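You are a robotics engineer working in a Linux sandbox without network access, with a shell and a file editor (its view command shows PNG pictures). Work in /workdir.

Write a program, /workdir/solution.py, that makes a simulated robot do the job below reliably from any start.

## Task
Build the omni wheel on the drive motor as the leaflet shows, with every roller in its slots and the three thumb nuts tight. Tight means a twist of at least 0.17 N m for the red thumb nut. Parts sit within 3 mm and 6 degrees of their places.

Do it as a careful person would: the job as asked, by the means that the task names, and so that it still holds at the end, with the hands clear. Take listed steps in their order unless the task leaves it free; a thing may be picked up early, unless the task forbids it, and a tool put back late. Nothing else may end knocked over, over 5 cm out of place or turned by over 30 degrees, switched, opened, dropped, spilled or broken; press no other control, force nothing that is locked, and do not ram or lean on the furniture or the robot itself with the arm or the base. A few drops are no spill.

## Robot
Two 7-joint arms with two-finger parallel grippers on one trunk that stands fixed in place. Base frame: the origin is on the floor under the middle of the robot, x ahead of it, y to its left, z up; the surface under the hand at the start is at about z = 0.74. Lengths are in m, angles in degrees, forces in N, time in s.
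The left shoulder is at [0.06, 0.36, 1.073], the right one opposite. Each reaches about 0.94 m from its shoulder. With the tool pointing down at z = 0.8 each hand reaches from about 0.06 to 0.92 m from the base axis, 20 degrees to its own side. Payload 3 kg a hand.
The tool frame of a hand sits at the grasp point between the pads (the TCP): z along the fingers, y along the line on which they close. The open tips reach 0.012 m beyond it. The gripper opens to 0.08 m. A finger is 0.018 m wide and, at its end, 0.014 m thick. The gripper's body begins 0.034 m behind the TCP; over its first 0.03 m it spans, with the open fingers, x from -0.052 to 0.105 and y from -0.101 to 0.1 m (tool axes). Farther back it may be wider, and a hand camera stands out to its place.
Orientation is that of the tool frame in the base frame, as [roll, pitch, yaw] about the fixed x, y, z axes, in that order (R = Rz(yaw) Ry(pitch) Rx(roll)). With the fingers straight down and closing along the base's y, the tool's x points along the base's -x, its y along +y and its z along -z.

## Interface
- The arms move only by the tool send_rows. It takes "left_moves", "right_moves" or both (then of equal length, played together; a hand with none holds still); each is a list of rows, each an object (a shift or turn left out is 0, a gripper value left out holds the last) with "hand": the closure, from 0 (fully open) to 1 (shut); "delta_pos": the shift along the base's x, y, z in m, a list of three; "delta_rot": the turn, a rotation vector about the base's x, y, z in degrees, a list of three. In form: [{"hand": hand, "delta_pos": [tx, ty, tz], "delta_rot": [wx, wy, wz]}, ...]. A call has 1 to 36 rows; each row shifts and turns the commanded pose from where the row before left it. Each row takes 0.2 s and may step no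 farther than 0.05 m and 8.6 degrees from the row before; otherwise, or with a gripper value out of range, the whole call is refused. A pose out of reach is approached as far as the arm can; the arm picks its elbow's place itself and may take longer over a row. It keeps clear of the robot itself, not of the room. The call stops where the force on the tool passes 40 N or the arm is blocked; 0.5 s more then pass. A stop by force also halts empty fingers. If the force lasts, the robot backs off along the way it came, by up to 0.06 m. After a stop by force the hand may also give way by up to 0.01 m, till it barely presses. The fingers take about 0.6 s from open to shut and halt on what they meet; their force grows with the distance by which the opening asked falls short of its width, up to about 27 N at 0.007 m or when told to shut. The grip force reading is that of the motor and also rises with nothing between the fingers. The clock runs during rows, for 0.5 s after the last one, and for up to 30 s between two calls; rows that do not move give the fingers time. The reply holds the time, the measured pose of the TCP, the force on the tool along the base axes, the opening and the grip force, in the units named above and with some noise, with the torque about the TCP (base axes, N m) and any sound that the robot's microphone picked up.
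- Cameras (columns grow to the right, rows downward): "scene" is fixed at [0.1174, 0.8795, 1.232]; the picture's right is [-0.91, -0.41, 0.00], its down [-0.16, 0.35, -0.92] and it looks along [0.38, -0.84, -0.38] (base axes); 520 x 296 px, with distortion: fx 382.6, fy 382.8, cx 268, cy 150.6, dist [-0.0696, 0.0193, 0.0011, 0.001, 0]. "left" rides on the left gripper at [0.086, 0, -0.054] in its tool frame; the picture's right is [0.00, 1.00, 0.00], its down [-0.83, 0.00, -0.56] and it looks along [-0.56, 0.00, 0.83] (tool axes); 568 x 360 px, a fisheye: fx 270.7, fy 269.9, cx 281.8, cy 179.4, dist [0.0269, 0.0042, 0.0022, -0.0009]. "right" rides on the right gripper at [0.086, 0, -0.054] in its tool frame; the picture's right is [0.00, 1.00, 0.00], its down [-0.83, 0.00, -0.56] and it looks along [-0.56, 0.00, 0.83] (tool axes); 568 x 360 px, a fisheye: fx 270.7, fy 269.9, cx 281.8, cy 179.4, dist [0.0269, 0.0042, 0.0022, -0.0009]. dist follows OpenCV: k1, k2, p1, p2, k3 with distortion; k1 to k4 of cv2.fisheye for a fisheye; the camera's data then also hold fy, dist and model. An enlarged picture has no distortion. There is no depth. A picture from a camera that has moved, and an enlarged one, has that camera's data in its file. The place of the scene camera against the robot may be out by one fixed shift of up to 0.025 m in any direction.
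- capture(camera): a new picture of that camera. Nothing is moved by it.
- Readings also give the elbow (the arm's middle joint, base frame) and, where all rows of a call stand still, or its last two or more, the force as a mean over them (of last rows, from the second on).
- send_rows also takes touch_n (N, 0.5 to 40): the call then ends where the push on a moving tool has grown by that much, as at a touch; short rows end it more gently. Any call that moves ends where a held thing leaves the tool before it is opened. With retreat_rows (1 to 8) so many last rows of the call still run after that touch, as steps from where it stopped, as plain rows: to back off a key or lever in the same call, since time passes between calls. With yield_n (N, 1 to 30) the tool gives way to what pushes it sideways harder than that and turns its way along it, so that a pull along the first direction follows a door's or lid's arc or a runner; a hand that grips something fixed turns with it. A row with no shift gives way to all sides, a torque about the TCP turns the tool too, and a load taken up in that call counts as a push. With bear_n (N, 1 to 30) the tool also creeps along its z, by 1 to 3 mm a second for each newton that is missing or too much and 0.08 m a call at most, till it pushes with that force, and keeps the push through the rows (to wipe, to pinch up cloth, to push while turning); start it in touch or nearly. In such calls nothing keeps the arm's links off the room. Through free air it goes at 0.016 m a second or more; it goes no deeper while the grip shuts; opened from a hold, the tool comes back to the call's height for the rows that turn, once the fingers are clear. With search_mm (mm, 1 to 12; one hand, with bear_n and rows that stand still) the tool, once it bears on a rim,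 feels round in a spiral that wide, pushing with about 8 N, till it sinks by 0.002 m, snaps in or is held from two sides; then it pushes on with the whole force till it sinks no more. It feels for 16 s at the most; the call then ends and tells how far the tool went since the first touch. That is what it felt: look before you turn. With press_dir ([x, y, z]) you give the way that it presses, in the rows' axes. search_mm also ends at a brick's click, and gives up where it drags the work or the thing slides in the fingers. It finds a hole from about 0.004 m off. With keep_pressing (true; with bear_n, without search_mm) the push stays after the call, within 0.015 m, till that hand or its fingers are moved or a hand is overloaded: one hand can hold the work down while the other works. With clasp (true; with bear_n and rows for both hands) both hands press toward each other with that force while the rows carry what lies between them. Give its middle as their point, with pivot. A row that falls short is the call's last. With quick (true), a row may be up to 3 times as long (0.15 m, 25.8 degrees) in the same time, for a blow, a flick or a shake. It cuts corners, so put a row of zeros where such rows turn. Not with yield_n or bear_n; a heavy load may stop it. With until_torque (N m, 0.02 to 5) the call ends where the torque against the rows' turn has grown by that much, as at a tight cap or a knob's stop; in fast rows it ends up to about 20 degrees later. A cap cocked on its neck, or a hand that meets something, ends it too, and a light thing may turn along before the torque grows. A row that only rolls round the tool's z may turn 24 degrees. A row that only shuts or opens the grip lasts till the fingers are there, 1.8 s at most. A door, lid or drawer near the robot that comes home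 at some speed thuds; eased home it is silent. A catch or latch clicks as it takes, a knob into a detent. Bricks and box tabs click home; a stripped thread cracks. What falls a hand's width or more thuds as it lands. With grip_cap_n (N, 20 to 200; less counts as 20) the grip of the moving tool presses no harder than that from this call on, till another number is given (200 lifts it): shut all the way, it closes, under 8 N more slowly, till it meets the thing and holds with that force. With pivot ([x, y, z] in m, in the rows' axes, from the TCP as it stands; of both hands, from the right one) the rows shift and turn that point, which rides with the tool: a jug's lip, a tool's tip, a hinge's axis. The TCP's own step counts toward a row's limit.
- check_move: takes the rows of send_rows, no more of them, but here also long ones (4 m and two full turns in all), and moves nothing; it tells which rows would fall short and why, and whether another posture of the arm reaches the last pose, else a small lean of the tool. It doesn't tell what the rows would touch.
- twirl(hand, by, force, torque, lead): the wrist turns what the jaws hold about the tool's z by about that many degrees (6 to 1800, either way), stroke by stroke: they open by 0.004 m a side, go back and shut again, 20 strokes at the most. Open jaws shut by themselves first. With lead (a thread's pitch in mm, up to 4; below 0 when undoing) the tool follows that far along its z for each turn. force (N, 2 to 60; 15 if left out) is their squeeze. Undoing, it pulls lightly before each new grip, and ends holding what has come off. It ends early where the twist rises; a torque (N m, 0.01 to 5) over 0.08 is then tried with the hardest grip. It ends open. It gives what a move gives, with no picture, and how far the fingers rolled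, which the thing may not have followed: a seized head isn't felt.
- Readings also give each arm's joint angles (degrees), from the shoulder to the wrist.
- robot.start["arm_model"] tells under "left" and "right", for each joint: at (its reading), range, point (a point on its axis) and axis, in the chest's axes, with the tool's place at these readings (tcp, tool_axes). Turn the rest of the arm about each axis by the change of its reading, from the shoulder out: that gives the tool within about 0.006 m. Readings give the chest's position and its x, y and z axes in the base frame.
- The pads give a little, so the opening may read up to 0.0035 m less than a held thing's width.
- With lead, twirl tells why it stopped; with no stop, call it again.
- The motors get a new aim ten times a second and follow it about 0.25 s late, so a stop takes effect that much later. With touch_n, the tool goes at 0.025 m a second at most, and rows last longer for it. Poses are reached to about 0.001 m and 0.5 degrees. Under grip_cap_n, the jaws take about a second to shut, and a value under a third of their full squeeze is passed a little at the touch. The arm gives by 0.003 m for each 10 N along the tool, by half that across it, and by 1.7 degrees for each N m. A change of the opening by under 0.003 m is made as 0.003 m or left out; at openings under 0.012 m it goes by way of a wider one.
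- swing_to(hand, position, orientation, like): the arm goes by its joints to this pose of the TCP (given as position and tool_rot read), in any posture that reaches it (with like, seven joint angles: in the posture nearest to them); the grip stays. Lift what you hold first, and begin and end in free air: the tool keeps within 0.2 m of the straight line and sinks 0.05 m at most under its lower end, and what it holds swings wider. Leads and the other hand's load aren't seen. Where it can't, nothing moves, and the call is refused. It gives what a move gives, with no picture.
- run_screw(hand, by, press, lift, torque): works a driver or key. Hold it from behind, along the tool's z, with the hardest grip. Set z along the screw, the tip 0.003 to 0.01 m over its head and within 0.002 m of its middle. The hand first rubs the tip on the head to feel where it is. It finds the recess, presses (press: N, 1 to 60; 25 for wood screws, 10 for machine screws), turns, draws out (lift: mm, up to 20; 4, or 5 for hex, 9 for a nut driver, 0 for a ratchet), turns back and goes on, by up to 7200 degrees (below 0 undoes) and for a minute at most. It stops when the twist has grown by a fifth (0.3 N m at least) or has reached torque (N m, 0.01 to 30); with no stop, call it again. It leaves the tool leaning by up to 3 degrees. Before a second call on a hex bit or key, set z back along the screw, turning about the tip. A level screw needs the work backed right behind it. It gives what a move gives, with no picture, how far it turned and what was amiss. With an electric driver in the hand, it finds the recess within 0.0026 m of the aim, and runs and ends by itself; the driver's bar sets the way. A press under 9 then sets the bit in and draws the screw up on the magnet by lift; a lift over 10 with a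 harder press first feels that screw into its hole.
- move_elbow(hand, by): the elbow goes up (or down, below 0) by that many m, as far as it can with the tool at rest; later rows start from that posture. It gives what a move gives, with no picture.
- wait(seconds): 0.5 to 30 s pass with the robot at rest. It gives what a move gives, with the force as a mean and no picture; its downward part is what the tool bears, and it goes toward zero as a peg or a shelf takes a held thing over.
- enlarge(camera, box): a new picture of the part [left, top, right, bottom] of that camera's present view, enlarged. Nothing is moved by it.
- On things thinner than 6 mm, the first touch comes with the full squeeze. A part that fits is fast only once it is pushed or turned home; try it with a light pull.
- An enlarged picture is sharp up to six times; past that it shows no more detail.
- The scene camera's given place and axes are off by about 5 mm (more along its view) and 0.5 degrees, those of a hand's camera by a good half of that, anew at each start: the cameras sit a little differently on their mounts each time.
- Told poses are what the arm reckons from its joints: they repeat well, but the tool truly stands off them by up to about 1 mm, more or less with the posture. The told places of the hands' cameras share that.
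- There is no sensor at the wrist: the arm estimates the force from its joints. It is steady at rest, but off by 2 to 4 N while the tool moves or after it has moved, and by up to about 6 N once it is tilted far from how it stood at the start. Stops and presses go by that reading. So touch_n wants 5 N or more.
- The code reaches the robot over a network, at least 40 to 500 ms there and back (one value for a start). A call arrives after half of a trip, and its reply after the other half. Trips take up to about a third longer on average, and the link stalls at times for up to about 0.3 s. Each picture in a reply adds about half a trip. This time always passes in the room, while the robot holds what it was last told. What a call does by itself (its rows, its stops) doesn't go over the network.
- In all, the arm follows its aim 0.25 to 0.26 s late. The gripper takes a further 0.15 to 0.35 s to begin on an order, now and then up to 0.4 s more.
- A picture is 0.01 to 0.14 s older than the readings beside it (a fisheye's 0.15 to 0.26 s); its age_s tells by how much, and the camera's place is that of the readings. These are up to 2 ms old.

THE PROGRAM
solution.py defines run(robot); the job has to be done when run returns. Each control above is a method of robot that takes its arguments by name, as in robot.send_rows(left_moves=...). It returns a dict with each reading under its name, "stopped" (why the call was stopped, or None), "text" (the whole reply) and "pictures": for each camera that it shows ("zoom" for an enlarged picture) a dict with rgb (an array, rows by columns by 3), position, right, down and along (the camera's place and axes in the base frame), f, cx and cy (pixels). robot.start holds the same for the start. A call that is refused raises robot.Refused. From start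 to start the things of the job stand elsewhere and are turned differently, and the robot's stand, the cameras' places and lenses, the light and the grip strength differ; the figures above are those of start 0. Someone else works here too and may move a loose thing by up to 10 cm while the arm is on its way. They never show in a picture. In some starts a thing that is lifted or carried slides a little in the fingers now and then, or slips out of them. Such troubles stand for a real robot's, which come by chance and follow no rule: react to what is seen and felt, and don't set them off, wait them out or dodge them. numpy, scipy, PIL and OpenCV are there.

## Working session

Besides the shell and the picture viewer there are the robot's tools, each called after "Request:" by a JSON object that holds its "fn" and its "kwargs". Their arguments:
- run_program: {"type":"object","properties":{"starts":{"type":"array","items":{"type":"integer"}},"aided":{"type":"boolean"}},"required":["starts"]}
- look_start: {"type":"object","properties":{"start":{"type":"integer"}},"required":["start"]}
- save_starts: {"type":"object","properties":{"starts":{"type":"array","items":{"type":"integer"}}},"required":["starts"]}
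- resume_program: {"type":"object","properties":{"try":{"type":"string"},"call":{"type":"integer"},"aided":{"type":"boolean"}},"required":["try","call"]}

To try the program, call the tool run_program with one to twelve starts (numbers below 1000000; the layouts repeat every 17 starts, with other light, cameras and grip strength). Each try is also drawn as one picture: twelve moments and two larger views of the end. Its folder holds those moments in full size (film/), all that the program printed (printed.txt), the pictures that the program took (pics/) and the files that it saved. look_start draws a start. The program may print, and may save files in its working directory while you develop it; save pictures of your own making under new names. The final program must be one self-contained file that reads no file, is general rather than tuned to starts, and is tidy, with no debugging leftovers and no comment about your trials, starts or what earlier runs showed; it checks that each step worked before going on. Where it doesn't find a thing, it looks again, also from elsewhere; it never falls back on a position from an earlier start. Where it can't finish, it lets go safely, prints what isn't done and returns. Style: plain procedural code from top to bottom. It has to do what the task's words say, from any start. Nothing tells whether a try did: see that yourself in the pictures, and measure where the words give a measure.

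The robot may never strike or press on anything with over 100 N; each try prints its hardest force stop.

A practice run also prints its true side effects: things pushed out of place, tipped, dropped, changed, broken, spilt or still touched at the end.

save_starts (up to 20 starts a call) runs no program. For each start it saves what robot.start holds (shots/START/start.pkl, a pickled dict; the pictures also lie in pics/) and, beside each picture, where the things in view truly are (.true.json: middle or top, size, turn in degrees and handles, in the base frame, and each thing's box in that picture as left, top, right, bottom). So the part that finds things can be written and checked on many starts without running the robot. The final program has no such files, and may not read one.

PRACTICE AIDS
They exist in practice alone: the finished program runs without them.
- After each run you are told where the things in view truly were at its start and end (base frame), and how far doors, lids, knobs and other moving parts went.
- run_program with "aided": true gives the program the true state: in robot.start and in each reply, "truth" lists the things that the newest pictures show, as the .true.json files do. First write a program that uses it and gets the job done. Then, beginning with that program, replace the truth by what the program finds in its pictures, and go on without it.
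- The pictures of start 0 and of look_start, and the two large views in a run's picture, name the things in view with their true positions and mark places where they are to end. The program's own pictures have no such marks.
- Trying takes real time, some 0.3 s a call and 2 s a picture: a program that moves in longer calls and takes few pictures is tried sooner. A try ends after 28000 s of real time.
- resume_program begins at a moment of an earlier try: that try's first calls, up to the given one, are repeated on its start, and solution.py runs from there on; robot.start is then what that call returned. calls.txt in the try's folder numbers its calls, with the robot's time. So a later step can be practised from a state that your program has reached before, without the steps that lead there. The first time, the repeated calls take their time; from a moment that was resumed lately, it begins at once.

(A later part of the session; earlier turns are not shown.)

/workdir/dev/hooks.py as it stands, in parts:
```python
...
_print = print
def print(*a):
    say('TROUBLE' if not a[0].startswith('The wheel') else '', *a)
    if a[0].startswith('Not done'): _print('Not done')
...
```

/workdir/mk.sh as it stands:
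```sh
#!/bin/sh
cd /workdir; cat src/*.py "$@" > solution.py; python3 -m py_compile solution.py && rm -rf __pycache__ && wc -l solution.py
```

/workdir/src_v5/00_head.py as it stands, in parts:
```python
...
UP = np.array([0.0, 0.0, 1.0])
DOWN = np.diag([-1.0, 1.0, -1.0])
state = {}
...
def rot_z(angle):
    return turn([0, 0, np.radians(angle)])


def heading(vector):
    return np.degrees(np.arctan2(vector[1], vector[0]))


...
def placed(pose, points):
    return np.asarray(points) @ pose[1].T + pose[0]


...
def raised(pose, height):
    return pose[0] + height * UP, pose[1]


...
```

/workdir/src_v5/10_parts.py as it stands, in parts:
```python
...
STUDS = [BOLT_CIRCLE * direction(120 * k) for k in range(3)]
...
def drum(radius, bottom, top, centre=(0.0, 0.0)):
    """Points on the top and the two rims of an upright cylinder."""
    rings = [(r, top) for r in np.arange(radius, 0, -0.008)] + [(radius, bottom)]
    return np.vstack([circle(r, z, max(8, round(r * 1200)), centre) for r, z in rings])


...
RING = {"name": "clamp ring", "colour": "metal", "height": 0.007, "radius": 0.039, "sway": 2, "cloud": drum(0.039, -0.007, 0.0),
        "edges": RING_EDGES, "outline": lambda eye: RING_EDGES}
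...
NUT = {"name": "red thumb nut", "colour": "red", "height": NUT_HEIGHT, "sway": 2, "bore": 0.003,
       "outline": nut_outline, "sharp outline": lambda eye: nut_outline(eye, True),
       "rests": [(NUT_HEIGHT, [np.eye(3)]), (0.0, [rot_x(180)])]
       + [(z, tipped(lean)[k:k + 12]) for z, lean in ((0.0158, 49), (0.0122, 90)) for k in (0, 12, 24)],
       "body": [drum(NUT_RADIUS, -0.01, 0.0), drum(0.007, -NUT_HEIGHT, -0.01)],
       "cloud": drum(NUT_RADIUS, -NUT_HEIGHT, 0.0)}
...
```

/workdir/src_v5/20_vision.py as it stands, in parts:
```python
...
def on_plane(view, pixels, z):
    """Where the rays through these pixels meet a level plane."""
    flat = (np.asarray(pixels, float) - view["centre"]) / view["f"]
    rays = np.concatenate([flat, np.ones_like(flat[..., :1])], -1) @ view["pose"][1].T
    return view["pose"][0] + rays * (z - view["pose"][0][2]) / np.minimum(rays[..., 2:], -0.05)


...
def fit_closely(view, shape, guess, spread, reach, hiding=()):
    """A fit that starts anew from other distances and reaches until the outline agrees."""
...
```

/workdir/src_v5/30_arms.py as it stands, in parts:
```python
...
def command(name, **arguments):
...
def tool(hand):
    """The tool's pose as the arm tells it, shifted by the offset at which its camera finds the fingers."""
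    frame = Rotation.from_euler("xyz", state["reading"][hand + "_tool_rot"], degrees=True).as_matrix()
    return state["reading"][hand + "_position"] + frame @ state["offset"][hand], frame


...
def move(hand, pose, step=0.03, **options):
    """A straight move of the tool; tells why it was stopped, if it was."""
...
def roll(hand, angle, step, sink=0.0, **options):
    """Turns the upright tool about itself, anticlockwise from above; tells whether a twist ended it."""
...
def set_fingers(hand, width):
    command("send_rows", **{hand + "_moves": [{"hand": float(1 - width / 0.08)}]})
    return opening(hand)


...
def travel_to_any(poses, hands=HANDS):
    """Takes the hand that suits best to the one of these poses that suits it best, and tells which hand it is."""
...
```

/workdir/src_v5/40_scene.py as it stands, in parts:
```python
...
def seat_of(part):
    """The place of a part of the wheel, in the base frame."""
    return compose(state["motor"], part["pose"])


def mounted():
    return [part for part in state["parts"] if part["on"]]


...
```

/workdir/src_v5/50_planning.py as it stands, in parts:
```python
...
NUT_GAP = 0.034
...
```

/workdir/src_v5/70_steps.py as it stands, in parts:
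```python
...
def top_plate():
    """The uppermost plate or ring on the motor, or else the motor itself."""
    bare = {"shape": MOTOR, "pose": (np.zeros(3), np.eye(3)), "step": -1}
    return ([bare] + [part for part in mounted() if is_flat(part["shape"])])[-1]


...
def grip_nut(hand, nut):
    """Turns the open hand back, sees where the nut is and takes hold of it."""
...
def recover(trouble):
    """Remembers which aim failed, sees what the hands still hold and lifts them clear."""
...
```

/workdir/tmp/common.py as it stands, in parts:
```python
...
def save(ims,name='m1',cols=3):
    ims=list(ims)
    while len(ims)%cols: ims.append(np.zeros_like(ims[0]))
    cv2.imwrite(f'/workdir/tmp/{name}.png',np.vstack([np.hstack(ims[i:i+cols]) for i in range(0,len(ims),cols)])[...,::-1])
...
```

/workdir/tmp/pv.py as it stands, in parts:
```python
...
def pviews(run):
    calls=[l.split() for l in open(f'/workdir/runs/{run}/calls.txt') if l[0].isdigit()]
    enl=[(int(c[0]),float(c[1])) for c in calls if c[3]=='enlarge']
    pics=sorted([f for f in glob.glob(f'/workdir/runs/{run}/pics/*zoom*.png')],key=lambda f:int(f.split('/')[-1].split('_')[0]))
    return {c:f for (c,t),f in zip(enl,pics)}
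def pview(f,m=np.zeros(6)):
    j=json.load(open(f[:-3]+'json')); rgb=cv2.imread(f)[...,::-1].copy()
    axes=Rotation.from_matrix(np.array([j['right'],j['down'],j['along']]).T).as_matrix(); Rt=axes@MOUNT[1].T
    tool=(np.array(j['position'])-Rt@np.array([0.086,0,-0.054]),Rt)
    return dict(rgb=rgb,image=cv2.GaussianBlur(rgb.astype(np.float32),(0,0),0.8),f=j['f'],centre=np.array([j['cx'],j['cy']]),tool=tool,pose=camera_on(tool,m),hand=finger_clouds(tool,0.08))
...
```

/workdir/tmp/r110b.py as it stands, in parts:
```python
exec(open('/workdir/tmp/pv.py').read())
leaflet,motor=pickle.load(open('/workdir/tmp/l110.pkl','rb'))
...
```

```bash
cd /workdir && cat > tmp/end.py <<'E'
exec(open('/workdir/tmp/pv.py').read())
ims=[]
for run in sorted(glob.glob('/workdir/runs/%s_start*'%sys.argv[1])):
    run=run.split('/')[-1]; P=pviews(run); f=P[max(P)]
    im=cv2.resize(cv2.imread(f),(380,380),interpolation=cv2.INTER_AREA); cv2.putText(im,run,(3,15),0,0.5,(0,255,255),1); ims.append(im[...,::-1])
save(ims,cols=4)
E
python3 tmp/end.py 033
```

```text
(no output)
```

View /workdir/tmp/m1.png

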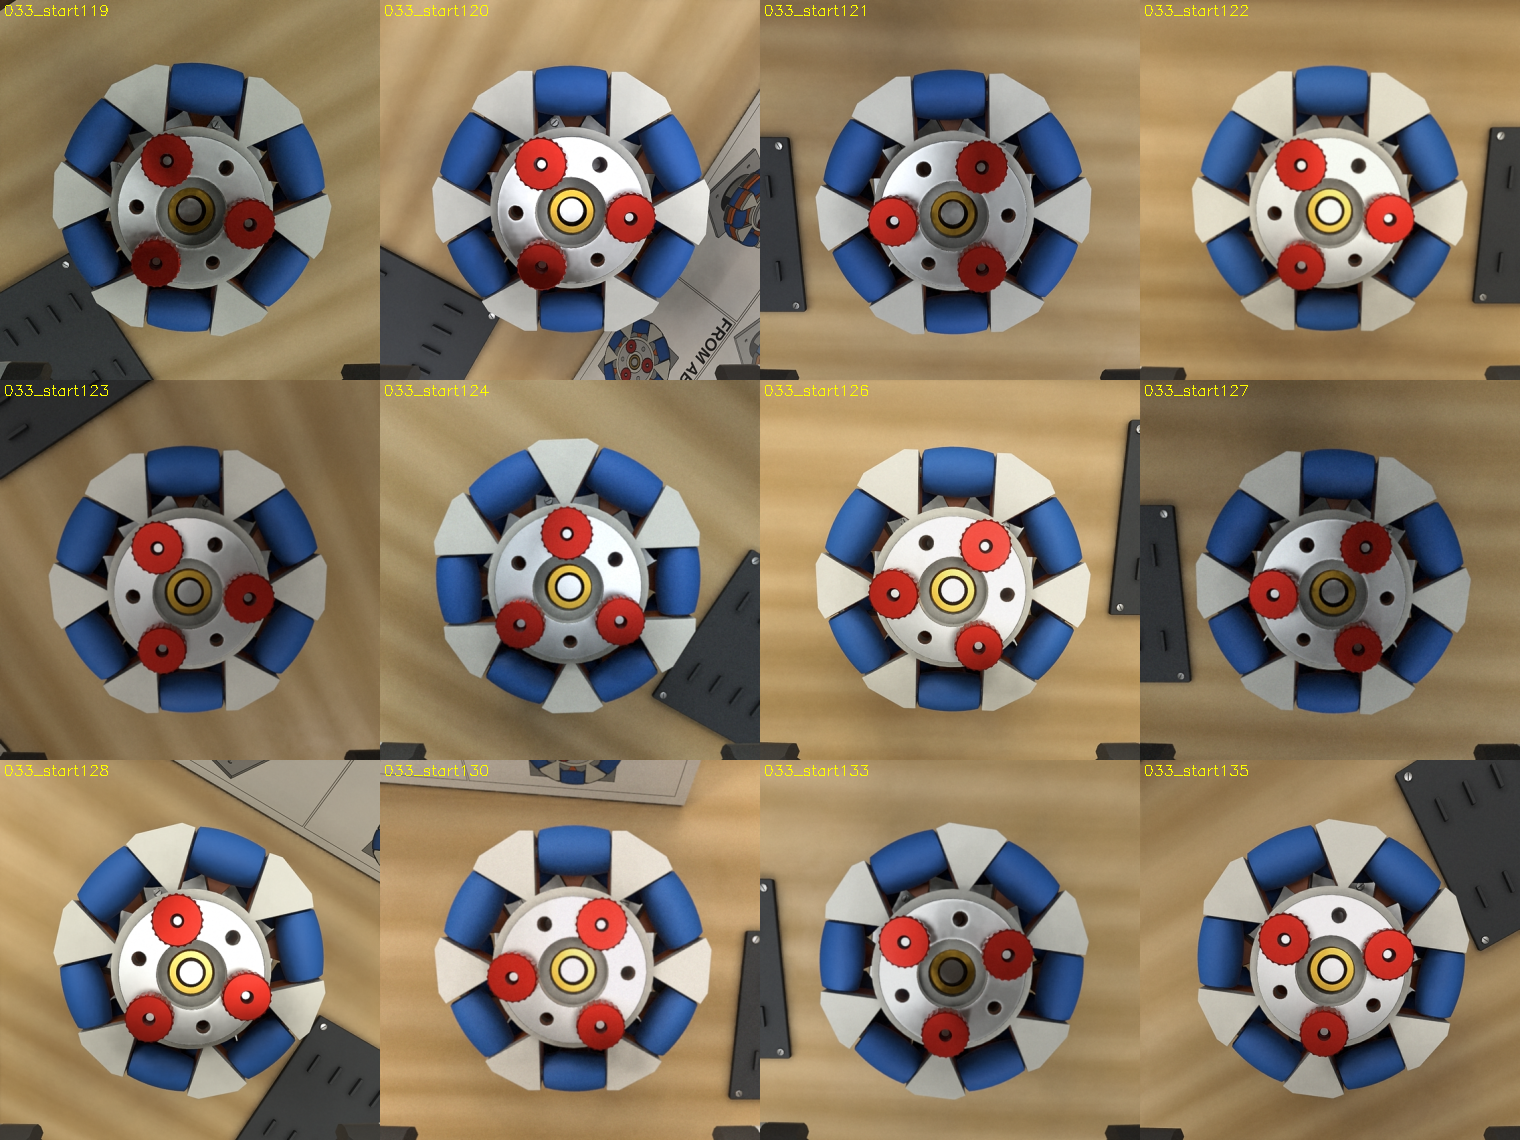

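```bash
cd /workdir && cat > tmp/low.py <<'E'
exec(open('/workdir/tmp/pv.py').read())
ims=[]
for run in sorted(glob.glob('/workdir/runs/%s_start*'%sys.argv[1])):
    run=run.split('/')[-1]; P=pviews(run); cs=sorted(P)
    last=pview(P[cs[-1]]); cand=[]
    for c in cs[20:]:
        j=json.load(open(P[c][:-3]+'json'))
        if abs(j['along'][2]+0.97)<0.006 and 0.995<j['position'][2]<1.025: cand.append(c)
    pick_=None
    for c in cand:
        im=cv2.imread(P[c]).astype(int); h=im.shape[0]; mid=im[h//4:3*h//4,h//4:3*h//4]
        blue=((im[...,0]-im[...,2])>30).mean(); orange=((mid[...,2]>1.7*mid[...,1])&(mid[...,2]>90)).mean()
        if blue>0.05 and orange<0.03: pick_=c
    im=cv2.resize(cv2.imread(P[pick_ or cs[0]]),(300,300),interpolation=cv2.INTER_AREA); cv2.putText(im,run+' c%s'%pick_,(3,15),0,0.5,(0,255,255),1); ims.append(im[...,::-1])
    # nut tops against the ring in the last picture
    v=dict(last,hand=[]); red=cv2.imread(P[cs[-1]]).astype(int); m=((red[...,2]>2.2*red[...,1])&(red[...,2]>50)).astype(np.uint8)
    n,lab,st,ce=cv2.connectedComponentsWithStats(cv2.morphologyEx(m,cv2.MORPH_OPEN,np.ones((9,9),np.uint8)))
    big=np.argsort(-st[1:,4])[:3]+1; g=[on_plane(v,ce[k],0.874) for k in big]; cen=np.mean(g,0)
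    ring,q=fit_closely(v,RING,(np.r_[cen[:2],0.8605],rot_z(heading(g[0]-cen))),(0.004,0.008,0.5,3),0.004,[drum(0.013,0.86,0.878,p) for p in g])
    zs=[fit_closely(v,NUT,(placed(ring,s+0.016*UP),np.eye(3)),(0.0004,0.006,0.5,1),0.002)[0][0][2]-ring[0][2] for s in STUDS]
    print(run,'nut top over ring top (16 = seated):',(np.array(zs)*1000).round(1),'q %.2f'%q)
save(ims,cols=4)
E
python3 tmp/low.py 033
```

```text
033_start119 nut top over ring top (16 = seated): [15.4 17.4 18.3] q 0.99
033_start120 nut top over ring top (16 = seated): [15.8 17.  17.6] q 0.94
033_start121 nut top over ring top (16 = seated): [15.8 17.1 17.4] q 0.93
033_start122 nut top over ring top (16 = seated): [15.9 17.5 16.8] q 1.00
033_start123 nut top over ring top (16 = seated): [15.5 17.7 17.2] q 0.95
033_start124 nut top over ring top (16 = seated): [15.7 17.  18.8] q 0.99
033_start126 nut top over ring top (16 = seated): [17.1 17.5 18.5] q 0.94
033_start127 nut top over ring top (16 = seated): [15.5 16.9 18.1] q 0.97
033_start128 nut top over ring top (16 = seated): [16.5 18.3 18.7] q 0.98
033_start130 nut top over ring top (16 = seated): [16.5 16.9 17.3] q 1.00
033_start133 nut top over ring top (16 = seated): [15.6 17.9 15.2] q 0.99
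033_start135 nut top over ring top (16 = seated): [16.7 17.9 17.8] q 0.93
```

View /workdir/tmp/m1.png

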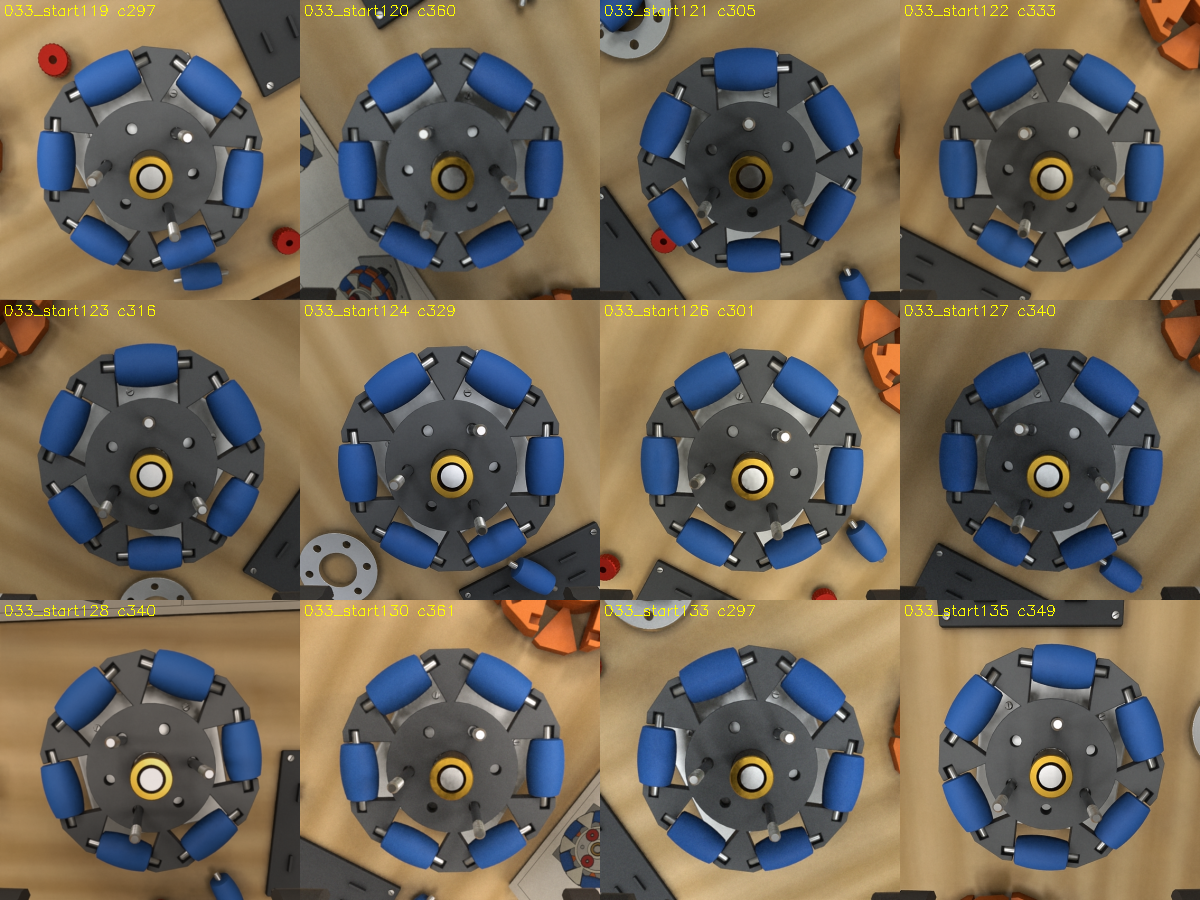

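```bash
cd /workdir && cat > dev/torque.py <<'E'


_withdraw = withdraw
def withdraw():
    out = []
    try:
        for nut in [part for part in mounted() if part["shape"] is NUT and part["tightened"]]:
            hand = travel_to_any([(seat_of(nut)[0] + 0.045 * UP, rot_z(yaw) @ DOWN) for yaw in range(-180, 180, 30)])
            set_fingers(hand, NUT_GAP)
            grip_nut(hand, nut)
            zero = command("wait", seconds=0.5)[hand + "_torque"][2]
            seen = []
            for _ in range(3):
                roll(hand, -2.0, 2)
                seen.append(round(float(state["reading"][hand + "_torque"][2] - zero), 2))
            out.append((seen, round(1000 * float(nut["pose"][0][2] - top_plate()["pose"][0][2]), 1)))
            set_fingers(hand, NUT_GAP)
            move(hand, raised(tool(hand), 0.06), 0.012)
    except Trouble as trouble:
        recover(trouble)
    _print("twist after 2, 4, 6 degrees; height:", out)
    _withdraw()
E
./mk.sh dev/hooks.py dev/torque.py
```

```text
2024 solution.py
```

Request:
{"fn": "run_program", "kwargs": {"starts": [125,129,131,132,134,142,146,148,149,151]}}

```text
start 125: the program ran to its end; ended at 2014 s after 1347 calls; force stops 0; side effects: none; picture: runs/034_start125/film.png
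truly, at the start (base frame, m): drive motor middle [0.537, -0.02, 0.806], turned -80.0 degrees; brass bush middle [0.684, -0.016, 0.762], turned 161.0 degrees; grey star plate middle [0.371, 0.229, 0.746], turned 3.0 degrees; orange star plate middle [0.554, 0.182, 0.754], turned -103.0 degrees; white star plate middle [0.577, 0.414, 0.744], turned -137.0 degrees; clamp ring middle [0.354, -0.059, 0.743], turned -74.0 degrees; blue roller middle [0.312, -0.09, 0.755], turned -135.0 degrees; blue roller middle [0.383, 0.094, 0.752], turned 151.0 degrees; blue roller middle [0.666, -0.268, 0.752], turned 84.0 degrees; blue roller middle [0.396, -0.271, 0.752], turned 104.0 degrees; blue roller middle [0.423, -0.181, 0.752], turned 10.0 degrees; blue roller middle [0.397, -0.388, 0.752], turned 16.0 degrees; blue roller middle [0.304, -0.233, 0.752], turned -80.0 degrees; blue roller middle [0.407, -0.052, 0.754], turned 1.0 degrees; blue roller middle [0.571, -0.233, 0.758], turned 0.0 degrees; blue roller middle [0.353, -0.183, 0.752], turned 100.0 degrees
truly, at the end (base frame, m): drive motor middle [0.537, -0.021, 0.806], turned -81.0 degrees; brass bush middle [0.537, -0.021, 0.828], turned 107.0 degrees; grey star plate middle [0.536, -0.021, 0.812], turned 38.0 degrees; orange star plate middle [0.537, -0.021, 0.832], turned -141.0 degrees; white star plate middle [0.537, -0.021, 0.849], turned 159.0 degrees; clamp ring middle [0.537, -0.021, 0.857], turned -81.0 degrees; blue roller middle [0.577, -0.07, 0.842], turned -141.0 degrees; blue roller middle [0.478, 0.001, 0.814], turned 68.0 degrees; blue roller middle [0.488, -0.061, 0.814], turned 128.0 degrees; blue roller middle [0.475, -0.032, 0.842], turned 99.0 degrees; blue roller middle [0.527, 0.041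, 0.814], turned 8.0 degrees; blue roller middle [0.497, 0.027, 0.842], turned 39.0 degrees; blue roller middle [0.56, 0.037, 0.842], turned -21.0 degrees; blue roller middle [0.515, -0.08, 0.842], turned 159.0 degrees; blue roller middle [0.546, -0.083, 0.814], turned 8.0 degrees; blue roller middle [0.599, -0.011, 0.842], turned 99.0 degrees
twist after 2, 4, 6 degrees; height: [([-0.02, -0.01, -0.03], 15.3), ([0.11, 0.06, 0.07], 15.1), ([0.08, 0.07, 0.04], 15.4)]

start 129: the program ran to its end; ended at 1730 s after 1127 calls; force stops 0; side effects: none; picture: runs/034_start129/film.png
truly, at the start (base frame, m): drive motor middle [0.509, 0.04, 0.806], turned 62.0 degrees; brass bush middle [0.393, 0.119, 0.762], turned 88.0 degrees; grey star plate middle [0.315, 0.26, 0.746], turned -138.0 degrees; orange star plate middle [0.517, 0.236, 0.754], turned -98.0 degrees; white star plate middle [0.525, 0.532, 0.744], turned -114.0 degrees; clamp ring middle [0.326, -0.002, 0.743], turned -78.0 degrees; blue roller middle [0.271, 0.09, 0.752], turned 157.0 degrees; blue roller middle [0.307, -0.312, 0.752], turned -104.0 degrees; blue roller middle [0.596, -0.27, 0.752], turned -113.0 degrees; blue roller middle [0.326, -0.005, 0.755], turned -63.0 degrees; blue roller middle [0.287, -0.099, 0.752], turned -19.0 degrees; blue roller middle [0.331, -0.384, 0.752], turned -174.0 degrees; blue roller middle [0.487, -0.317, 0.758], turned -68.0 degrees; blue roller middle [0.339, -0.31, 0.752], turned 97.0 degrees; blue roller middle [0.301, -0.165, 0.752], turned 140.0 degrees; blue roller middle [0.601, -0.105, 0.752], turned 99.0 degrees
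truly, at the end (base frame, m): drive motor middle [0.51, 0.041, 0.806], turned 62.0 degrees; brass bush middle [0.51, 0.041, 0.828], turned 48.0 degrees; grey star plate middle [0.509, 0.041, 0.812], turned -178.0 degrees; orange star plate middle [0.509, 0.041, 0.832], turned -118.0 degrees; white star plate middle [0.509, 0.041, 0.849], turned -178.0 degrees; clamp ring middle [0.51, 0.041, 0.857], turned -58.0 degrees; blue roller middle [0.512, -0.021, 0.842], turned -178.0 degrees; blue roller middle [0.507, 0.104, 0.842], turned 2.0 degrees; blue roller middle [0.572, 0.044, 0.814], turned -88.0 degrees; blue roller middle [0.543, -0.012, 0.814], turned -148.0 degrees; blue roller middle [0.476, 0.094, 0.814], turned 32.0 degrees; blue roller middle [0.454, 0.071, 0.842], turned -118.0 degrees; blue roller middle [0.48, -0.015, 0.814], turned -28.0 degrees; blue roller middle [0.456, 0.008, 0.842], turned 122.0 degrees; blue roller middle [0.562, 0.075, 0.842], turned 122.0 degrees; blue roller middle [0.447, 0.039, 0.814], turned 92.0 degrees
twist after 2, 4, 6 degrees; height: [([0.09, 0.16, 0.14], 15.3), ([0.09, 0.09, 0.21], 15.5), ([0.16, 0.14, 0.31], 15.1)]

start 131: the program ran to its end; ended at 1591 s after 1135 calls; force stops 0; side effects: none; picture: runs/034_start131/film.png
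truly, at the start (base frame, m): drive motor middle [0.419, 0.102, 0.806], turned -89.0 degrees; brass bush middle [0.527, 0.167, 0.762], turned -37.0 degrees; grey star plate middle [0.298, 0.317, 0.746], turned -91.0 degrees; orange star plate middle [0.516, 0.299, 0.754], turned -175.0 degrees; white star plate middle [0.346, 0.513, 0.744], turned 35.0 degrees; clamp ring middle [0.27, 0.162, 0.743], turned -107.0 degrees; blue roller middle [0.398, -0.407, 0.752], turned 164.0 degrees; blue roller middle [0.302, 0.014, 0.752], turned 55.0 degrees; blue roller middle [0.344, 0.013, 0.752], turned -121.0 degrees; blue roller middle [0.572, -0.068, 0.752], turned 72.0 degrees; blue roller middle [0.256, -0.255, 0.752], turned -36.0 degrees; blue roller middle [0.657, -0.191, 0.752], turned -62.0 degrees; blue roller middle [0.224, -0.101, 0.752], turned -99.0 degrees; blue roller middle [0.253, 0.19, 0.759], turned 36.0 degrees; blue roller middle [0.422, -0.265, 0.758], turned 120.0 degrees; blue roller middle [0.501, -0.198, 0.758], turned -178.0 degrees
truly, at the end (base frame, m): drive motor middle [0.419, 0.104, 0.806], turned -90.0 degrees; brass bush middle [0.419, 0.104, 0.828], turned -12.0 degrees; grey star plate middle [0.419, 0.103, 0.812], turned -90.0 degrees; orange star plate middle [0.419, 0.103, 0.832], turned -150.0 degrees; white star plate middle [0.419, 0.103, 0.849], turned -30.0 degrees; clamp ring middle [0.419, 0.103, 0.857], turned -150.0 degrees; blue roller middle [0.451, 0.049, 0.842], turned -150.0 degrees; blue roller middle [0.365, 0.134, 0.814], turned 60.0 degrees; blue roller middle [0.482, 0.104, 0.842], turned -89.0 degrees; blue roller middle [0.474, 0.072, 0.814], turned 60.0 degrees; blue roller middle [0.356, 0.103,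 0.842], turned -90.0 degrees; blue roller middle [0.388, 0.048, 0.842], turned -30.0 degrees; blue roller middle [0.45, 0.158, 0.842], turned -30.0 degrees; blue roller middle [0.388, 0.157, 0.842], turned 30.0 degrees; blue roller middle [0.365, 0.072, 0.814], turned 120.0 degrees; blue roller middle [0.42, 0.041, 0.814], turned -180.0 degrees
twist after 2, 4, 6 degrees; height: [([0.11, 0.08, 0.06], 14.6), ([0.04, 0.06, 0.11], 15.0), ([0.15, 0.25, 0.2], 15.1)]

start 132: the program ran to its end; ended at 1667 s after 1251 calls; force stops 0; side effects: none; picture: runs/034_start132/film.png
truly, at the start (base frame, m): drive motor middle [0.43, 0.163, 0.806], turned -88.0 degrees; brass bush middle [0.218, 0.452, 0.762], turned 40.0 degrees; grey star plate middle [0.28, 0.325, 0.746], turned 85.0 degrees; orange star plate middle [0.482, 0.396, 0.754], turned -114.0 degrees; white star plate middle [0.368, 0.621, 0.744], turned -173.0 degrees; clamp ring middle [0.27, 0.12, 0.743], turned -78.0 degrees; blue roller middle [0.264, 0.205, 0.752], turned -23.0 degrees; blue roller middle [0.504, 0.009, 0.758], turned 177.0 degrees; blue roller middle [0.237, 0.114, 0.759], turned 132.0 degrees; blue roller middle [0.303, 0.013, 0.752], turned 101.0 degrees; blue roller middle [0.217, -0.03, 0.752], turned -95.0 degrees; blue roller middle [0.403, 0.034, 0.758], turned 3.0 degrees; blue roller middle [0.267, -0.107, 0.752], turned 161.0 degrees; blue roller middle [0.244, -0.21, 0.752], turned 85.0 degrees; blue roller middle [0.544, -0.043, 0.752], turned -7.0 degrees; blue roller middle [0.431, -0.123, 0.758], turned 109.0 degrees
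truly, at the end (base frame, m): drive motor middle [0.426, 0.165, 0.806], turned -93.0 degrees; brass bush middle [0.426, 0.165, 0.828], turned -41.0 degrees; grey star plate middle [0.426, 0.166, 0.812], turned 87.0 degrees; orange star plate middle [0.426, 0.165, 0.832], turned -153.0 degrees; white star plate middle [0.426, 0.165, 0.849], turned 87.0 degrees; clamp ring middle [0.426, 0.165, 0.857], turned -93.0 degrees; blue roller middle [0.397, 0.221, 0.842], turned 27.0 degrees; blue roller middle [0.479, 0.132, 0.814], turned -123.0 degrees; blue roller middle [0.46, 0.218, 0.842], turned 147.0 degrees; blue roller middle [0.429, 0.229, 0.814], turned -3.0 degrees; blue roller middle [0.489, 0.162, 0.842], turned -93.0 degrees; blue roller middle [0.423, 0.103, 0.814], turned -3.0 degrees; blue roller middle [0.455, 0.11, 0.842], turned -153.0 degrees; blue roller middle [0.393, 0.112, 0.842], turned 147.0 degrees; blue roller middle [0.364, 0.168, 0.842], turned 87.0 degrees; blue roller middle [0.37, 0.137, 0.814], turned 117.0 degrees
twist after 2, 4, 6 degrees; height: [([0.03, -0.02, -0.07], 15.2), ([-0.02, 0.08, 0.03], 15.4), ([0.09, 0.11, 0.1], 15.2)]

start 134: the program ran to its end; ended at 1985 s after 1146 calls; force stops 0; side effects: none; picture: runs/034_start134/film.png
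truly, at the start (base frame, m): drive motor middle [0.461, 0.073, 0.806], turned -88.0 degrees; brass bush middle [0.357, -0.135, 0.762], turned 36.0 degrees; grey star plate middle [0.36, 0.249, 0.746], turned -70.0 degrees; orange star plate middle [0.558, 0.268, 0.754], turned -95.0 degrees; white star plate middle [0.371, 0.487, 0.744], turned 123.0 degrees; clamp ring middle [0.315, 0.015, 0.743], turned -80.0 degrees; blue roller middle [0.25, 0.019, 0.752], turned -81.0 degrees; blue roller middle [0.645, -0.124, 0.752], turned -164.0 degrees; blue roller middle [0.35, -0.343, 0.752], turned -141.0 degrees; blue roller middle [0.438, -0.341, 0.758], turned -30.0 degrees; blue roller middle [0.292, -0.065, 0.752], turned 39.0 degrees; blue roller middle [0.684, -0.189, 0.752], turned -9.0 degrees; blue roller middle [0.427, -0.102, 0.758], turned 93.0 degrees; blue roller middle [0.597, 0.088, 0.752], turned -32.0 degrees; blue roller middle [0.312, -0.263, 0.752], turned -126.0 degrees; blue roller middle [0.578, 0.026, 0.752], turned 178.0 degrees
truly, at the end (base frame, m): drive motor middle [0.461, 0.074, 0.806], turned -87.0 degrees; brass bush middle [0.461, 0.074, 0.828], turned 40.0 degrees; grey star plate middle [0.461, 0.074, 0.812], turned -87.0 degrees; orange star plate middle [0.461, 0.074, 0.832], turned -146.0 degrees; white star plate middle [0.461, 0.074, 0.849], turned 94.0 degrees; clamp ring middle [0.461, 0.074, 0.857], turned -86.0 degrees; blue roller middle [0.398, 0.07, 0.842], turned -86.0 degrees; blue roller middle [0.465, 0.011, 0.814], turned -177.0 degrees; blue roller middle [0.433, 0.018, 0.842], turned -26.0 degrees; blue roller middle [0.405, 0.101, 0.814], turned 63.0 degrees; blue roller middle [0.496, 0.022, 0.842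], turned 34.0 degrees; blue roller middle [0.409, 0.04, 0.814], turned 123.0 degrees; blue roller middle [0.426, 0.126, 0.842], turned 33.0 degrees; blue roller middle [0.489, 0.13, 0.842], turned -26.0 degrees; blue roller middle [0.457, 0.136, 0.814], turned -177.0 degrees; blue roller middle [0.514, 0.108, 0.814], turned -56.0 degrees
twist after 2, 4, 6 degrees; height: [([0.24, 0.36, 0.2], 15.1), ([0.32, 0.32, 0.22], 15.1), ([0.15, 0.09, 0.1], 15.1)]

start 142: the program ran to its end; ended at 1899 s after 1226 calls; force stops 0; side effects: none; picture: runs/034_start142/film.png
truly, at the start (base frame, m): drive motor middle [0.537, -0.02, 0.806], turned -80.0 degrees; brass bush middle [0.684, -0.016, 0.762], turned 161.0 degrees; grey star plate middle [0.371, 0.229, 0.746], turned 3.0 degrees; orange star plate middle [0.554, 0.182, 0.754], turned -103.0 degrees; white star plate middle [0.577, 0.414, 0.744], turned -137.0 degrees; clamp ring middle [0.354, -0.059, 0.743], turned -74.0 degrees; blue roller middle [0.312, -0.09, 0.755], turned -135.0 degrees; blue roller middle [0.383, 0.094, 0.752], turned 151.0 degrees; blue roller middle [0.666, -0.268, 0.752], turned 84.0 degrees; blue roller middle [0.396, -0.271, 0.752], turned 104.0 degrees; blue roller middle [0.423, -0.181, 0.752], turned 10.0 degrees; blue roller middle [0.397, -0.388, 0.752], turned 16.0 degrees; blue roller middle [0.304, -0.233, 0.752], turned -80.0 degrees; blue roller middle [0.407, -0.052, 0.754], turned 1.0 degrees; blue roller middle [0.571, -0.233, 0.758], turned 0.0 degrees; blue roller middle [0.353, -0.183, 0.752], turned 100.0 degrees
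truly, at the end (base frame, m): drive motor middle [0.537, -0.021, 0.806], turned -84.0 degrees; brass bush middle [0.537, -0.021, 0.828], turned 157.0 degrees; grey star plate middle [0.537, -0.021, 0.812], turned -23.0 degrees; orange star plate middle [0.537, -0.021, 0.832], turned -143.0 degrees; white star plate middle [0.537, -0.021, 0.849], turned 157.0 degrees; clamp ring middle [0.537, -0.02, 0.857], turned -83.0 degrees; blue roller middle [0.575, -0.071, 0.842], turned -143.0 degrees; blue roller middle [0.487, -0.059, 0.814], turned 127.0 degrees; blue roller middle [0.587, 0.017, 0.814], turned 127.0 degrees; blue roller middle [0.599, -0.013, 0.842], turned 97.0 degrees; blue roller middle [0.53, 0.041, 0.814], turned 7.0 degrees; blue roller middle [0.5, 0.029, 0.842], turned 37.0 degrees; blue roller middle [0.513, -0.079, 0.842], turned 157.0 degrees; blue roller middle [0.545, -0.084, 0.814], turned 7.0 degrees; blue roller middle [0.475, -0.029, 0.842], turned 97.0 degrees; blue roller middle [0.48, 0.003, 0.814], turned -113.0 degrees
twist after 2, 4, 6 degrees; height: [([-0.1, -0.12, -0.14], 15.4), ([0.1, 0.28, 0.21], 15.2), ([0.09, 0.15, 0.06], 15.5)]

start 146: the program ran to its end; ended at 1716 s after 1125 calls; force stops 1, the hardest at 40 N; side effects: none; picture: runs/034_start146/film.png
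truly, at the start (base frame, m): drive motor middle [0.509, 0.04, 0.806], turned 62.0 degrees; brass bush middle [0.393, 0.119, 0.762], turned 88.0 degrees; grey star plate middle [0.315, 0.26, 0.746], turned -138.0 degrees; orange star plate middle [0.517, 0.236, 0.754], turned -98.0 degrees; white star plate middle [0.525, 0.532, 0.744], turned -114.0 degrees; clamp ring middle [0.326, -0.002, 0.743], turned -78.0 degrees; blue roller middle [0.271, 0.09, 0.752], turned 157.0 degrees; blue roller middle [0.307, -0.312, 0.752], turned -104.0 degrees; blue roller middle [0.596, -0.27, 0.752], turned -113.0 degrees; blue roller middle [0.326, -0.005, 0.755], turned -63.0 degrees; blue roller middle [0.287, -0.099, 0.752], turned -19.0 degrees; blue roller middle [0.331, -0.384, 0.752], turned -174.0 degrees; blue roller middle [0.487, -0.317, 0.758], turned -68.0 degrees; blue roller middle [0.339, -0.31, 0.752], turned 97.0 degrees; blue roller middle [0.301, -0.165, 0.752], turned 140.0 degrees; blue roller middle [0.601, -0.105, 0.752], turned 99.0 degrees
truly, at the end (base frame, m): drive motor middle [0.509, 0.041, 0.806], turned 61.0 degrees; brass bush middle [0.508, 0.04, 0.828], turned 59.0 degrees; grey star plate middle [0.508, 0.041, 0.812], turned -179.0 degrees; orange star plate middle [0.508, 0.041, 0.832], turned -119.0 degrees; white star plate middle [0.508, 0.041, 0.849], turned -179.0 degrees; clamp ring middle [0.508, 0.04, 0.857], turned -59.0 degrees; blue roller middle [0.51, -0.022, 0.842], turned -179.0 degrees; blue roller middle [0.507, 0.104, 0.842], turned 1.0 degrees; blue roller middle [0.571, 0.042, 0.814], turned -89.0 degrees; blue roller middle [0.445, 0.04, 0.814], turned -89.0 degrees; blue roller middle [0.475, 0.094, 0.814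], turned 31.0 degrees; blue roller middle [0.453, 0.071, 0.842], turned -119.0 degrees; blue roller middle [0.478, -0.014, 0.814], turned -29.0 degrees; blue roller middle [0.454, 0.008, 0.842], turned 121.0 degrees; blue roller middle [0.562, 0.073, 0.842], turned 121.0 degrees; blue roller middle [0.541, -0.012, 0.814], turned 31.0 degrees
twist after 2, 4, 6 degrees; height: [([0.31, 0.31, 0.28], 14.7), ([0.16, 0.29, 0.22], 15.0), ([0.21, 0.09, 0.04], 14.9)]

start 148: the program ran to its end; ended at 1781 s after 1164 calls; force stops 0; side effects: none; picture: runs/034_start148/film.png
truly, at the start (base frame, m): drive motor middle [0.419, 0.102, 0.806], turned -89.0 degrees; brass bush middle [0.527, 0.167, 0.762], turned -37.0 degrees; grey star plate middle [0.298, 0.317, 0.746], turned -91.0 degrees; orange star plate middle [0.516, 0.299, 0.754], turned -175.0 degrees; white star plate middle [0.346, 0.513, 0.744], turned 35.0 degrees; clamp ring middle [0.27, 0.162, 0.743], turned -107.0 degrees; blue roller middle [0.398, -0.407, 0.752], turned 164.0 degrees; blue roller middle [0.302, 0.014, 0.752], turned 55.0 degrees; blue roller middle [0.344, 0.013, 0.752], turned -121.0 degrees; blue roller middle [0.572, -0.068, 0.752], turned 72.0 degrees; blue roller middle [0.256, -0.255, 0.752], turned -36.0 degrees; blue roller middle [0.657, -0.191, 0.752], turned -62.0 degrees; blue roller middle [0.224, -0.101, 0.752], turned -99.0 degrees; blue roller middle [0.253, 0.19, 0.759], turned 36.0 degrees; blue roller middle [0.422, -0.265, 0.758], turned 120.0 degrees; blue roller middle [0.501, -0.198, 0.758], turned -178.0 degrees
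truly, at the end (base frame, m): drive motor middle [0.418, 0.103, 0.806], turned -90.0 degrees; brass bush middle [0.419, 0.103, 0.828], turned -59.0 degrees; grey star plate middle [0.419, 0.103, 0.812], turned -90.0 degrees; orange star plate middle [0.419, 0.103, 0.832], turned -150.0 degrees; white star plate middle [0.419, 0.103, 0.849], turned -30.0 degrees; clamp ring middle [0.419, 0.103, 0.857], turned -90.0 degrees; blue roller middle [0.419, 0.041, 0.814], turned 180.0 degrees; blue roller middle [0.365, 0.072, 0.814], turned -60.0 degrees; blue roller middle [0.474, 0.072, 0.814], turned 60.0 degrees; blue roller middle [0.357, 0.103, 0.842], turned -90.0 degrees; blue roller middle [0.365, 0.134, 0.814], turned 60.0 degrees; blue roller middle [0.451, 0.157, 0.842], turned -30.0 degrees; blue roller middle [0.388, 0.158, 0.842], turned 30.0 degrees; blue roller middle [0.482, 0.103, 0.842], turned 90.0 degrees; blue roller middle [0.42, 0.166, 0.814], turned 180.0 degrees; blue roller middle [0.451, 0.049, 0.842], turned 30.0 degrees
twist after 2, 4, 6 degrees; height: [([0.07, 0.19, 0.34], 15.2), ([0.28, 0.29, 0.13], 15.1), ([0.18, 0.19, 0.0], 15.1)]

start 149: the program ran to its end; ended at 1768 s after 1178 calls; force stops 0; side effects: none; picture: runs/034_start149/film.png
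truly, at the start (base frame, m): drive motor middle [0.43, 0.163, 0.806], turned -88.0 degrees; brass bush middle [0.218, 0.452, 0.762], turned 40.0 degrees; grey star plate middle [0.28, 0.325, 0.746], turned 85.0 degrees; orange star plate middle [0.482, 0.396, 0.754], turned -114.0 degrees; white star plate middle [0.368, 0.621, 0.744], turned -173.0 degrees; clamp ring middle [0.27, 0.12, 0.743], turned -78.0 degrees; blue roller middle [0.264, 0.205, 0.752], turned -23.0 degrees; blue roller middle [0.504, 0.009, 0.758], turned 177.0 degrees; blue roller middle [0.237, 0.114, 0.759], turned 132.0 degrees; blue roller middle [0.303, 0.013, 0.752], turned 101.0 degrees; blue roller middle [0.217, -0.03, 0.752], turned -95.0 degrees; blue roller middle [0.403, 0.034, 0.758], turned 3.0 degrees; blue roller middle [0.267, -0.107, 0.752], turned 161.0 degrees; blue roller middle [0.244, -0.21, 0.752], turned 85.0 degrees; blue roller middle [0.544, -0.043, 0.752], turned -7.0 degrees; blue roller middle [0.431, -0.123, 0.758], turned 109.0 degrees
truly, at the end (base frame, m): drive motor middle [0.43, 0.163, 0.806], turned -87.0 degrees; brass bush middle [0.43, 0.163, 0.828], turned -22.0 degrees; grey star plate middle [0.43, 0.163, 0.812], turned 93.0 degrees; orange star plate middle [0.43, 0.163, 0.832], turned -148.0 degrees; white star plate middle [0.43, 0.163, 0.849], turned 92.0 degrees; clamp ring middle [0.431, 0.163, 0.857], turned -88.0 degrees; blue roller middle [0.427, 0.226, 0.814], turned 3.0 degrees; blue roller middle [0.486, 0.134, 0.814], turned -118.0 degrees; blue roller middle [0.396, 0.216, 0.842], turned -147.0 degrees; blue roller middle [0.374, 0.192, 0.814], turned 62.0 degrees; blue roller middle [0.46, 0.219, 0.842], turned -27.0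 degrees; blue roller middle [0.433, 0.1, 0.814], turned 2.0 degrees; blue roller middle [0.465, 0.111, 0.842], turned -147.0 degrees; blue roller middle [0.368, 0.16, 0.842], turned 92.0 degrees; blue roller middle [0.402, 0.107, 0.842], turned -27.0 degrees; blue roller middle [0.377, 0.129, 0.814], turned 123.0 degrees
twist after 2, 4, 6 degrees; height: [([0.21, 0.23, 0.22], 15.3), ([0.02, -0.04, 0.03], 15.3), ([0.09, 0.27, 0.32], 15.5)]

start 151: the program ran to its end; ended at 1737 s after 1153 calls; force stops 0; side effects: none; picture: runs/034_start151/film.png
truly, at the start (base frame, m): drive motor middle [0.461, 0.073, 0.806], turned -88.0 degrees; brass bush middle [0.357, -0.135, 0.762], turned 36.0 degrees; grey star plate middle [0.36, 0.249, 0.746], turned -70.0 degrees; orange star plate middle [0.558, 0.268, 0.754], turned -95.0 degrees; white star plate middle [0.371, 0.487, 0.744], turned 123.0 degrees; clamp ring middle [0.315, 0.015, 0.743], turned -80.0 degrees; blue roller middle [0.25, 0.019, 0.752], turned -81.0 degrees; blue roller middle [0.645, -0.124, 0.752], turned -164.0 degrees; blue roller middle [0.35, -0.343, 0.752], turned -141.0 degrees; blue roller middle [0.438, -0.341, 0.758], turned -30.0 degrees; blue roller middle [0.292, -0.065, 0.752], turned 39.0 degrees; blue roller middle [0.684, -0.189, 0.752], turned -9.0 degrees; blue roller middle [0.427, -0.102, 0.758], turned 93.0 degrees; blue roller middle [0.597, 0.088, 0.752], turned -32.0 degrees; blue roller middle [0.312, -0.263, 0.752], turned -126.0 degrees; blue roller middle [0.578, 0.026, 0.752], turned 178.0 degrees
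truly, at the end (base frame, m): drive motor middle [0.462, 0.074, 0.806], turned -88.0 degrees; brass bush middle [0.462, 0.074, 0.828], turned 30.0 degrees; grey star plate middle [0.461, 0.074, 0.812], turned -88.0 degrees; orange star plate middle [0.461, 0.074, 0.832], turned -148.0 degrees; white star plate middle [0.461, 0.074, 0.849], turned 92.0 degrees; clamp ring middle [0.461, 0.074, 0.857], turned -88.0 degrees; blue roller middle [0.398, 0.072, 0.842], turned -88.0 degrees; blue roller middle [0.464, 0.011, 0.814], turned -178.0 degrees; blue roller middle [0.524, 0.076, 0.842], turned -88.0 degrees; blue roller middle [0.406, 0.103, 0.814], turned 62.0 degrees; blue roller middle [0.408, 0.041, 0.814], turned -58.0 degrees; blue roller middle [0.432, 0.018, 0.842], turned -28.0 degrees; blue roller middle [0.427, 0.127, 0.842], turned -148.0 degrees; blue roller middle [0.491, 0.129, 0.842], turned -28.0 degrees; blue roller middle [0.459, 0.137, 0.814], turned -178.0 degrees; blue roller middle [0.515, 0.107, 0.814], turned -58.0 degrees
twist after 2, 4, 6 degrees; height: [([0.29, 0.02, 0.03], 14.8), ([0.25, 0.22, 0.19], 15.0), ([0.0, 0.13, 0.3], 15.1)]
```

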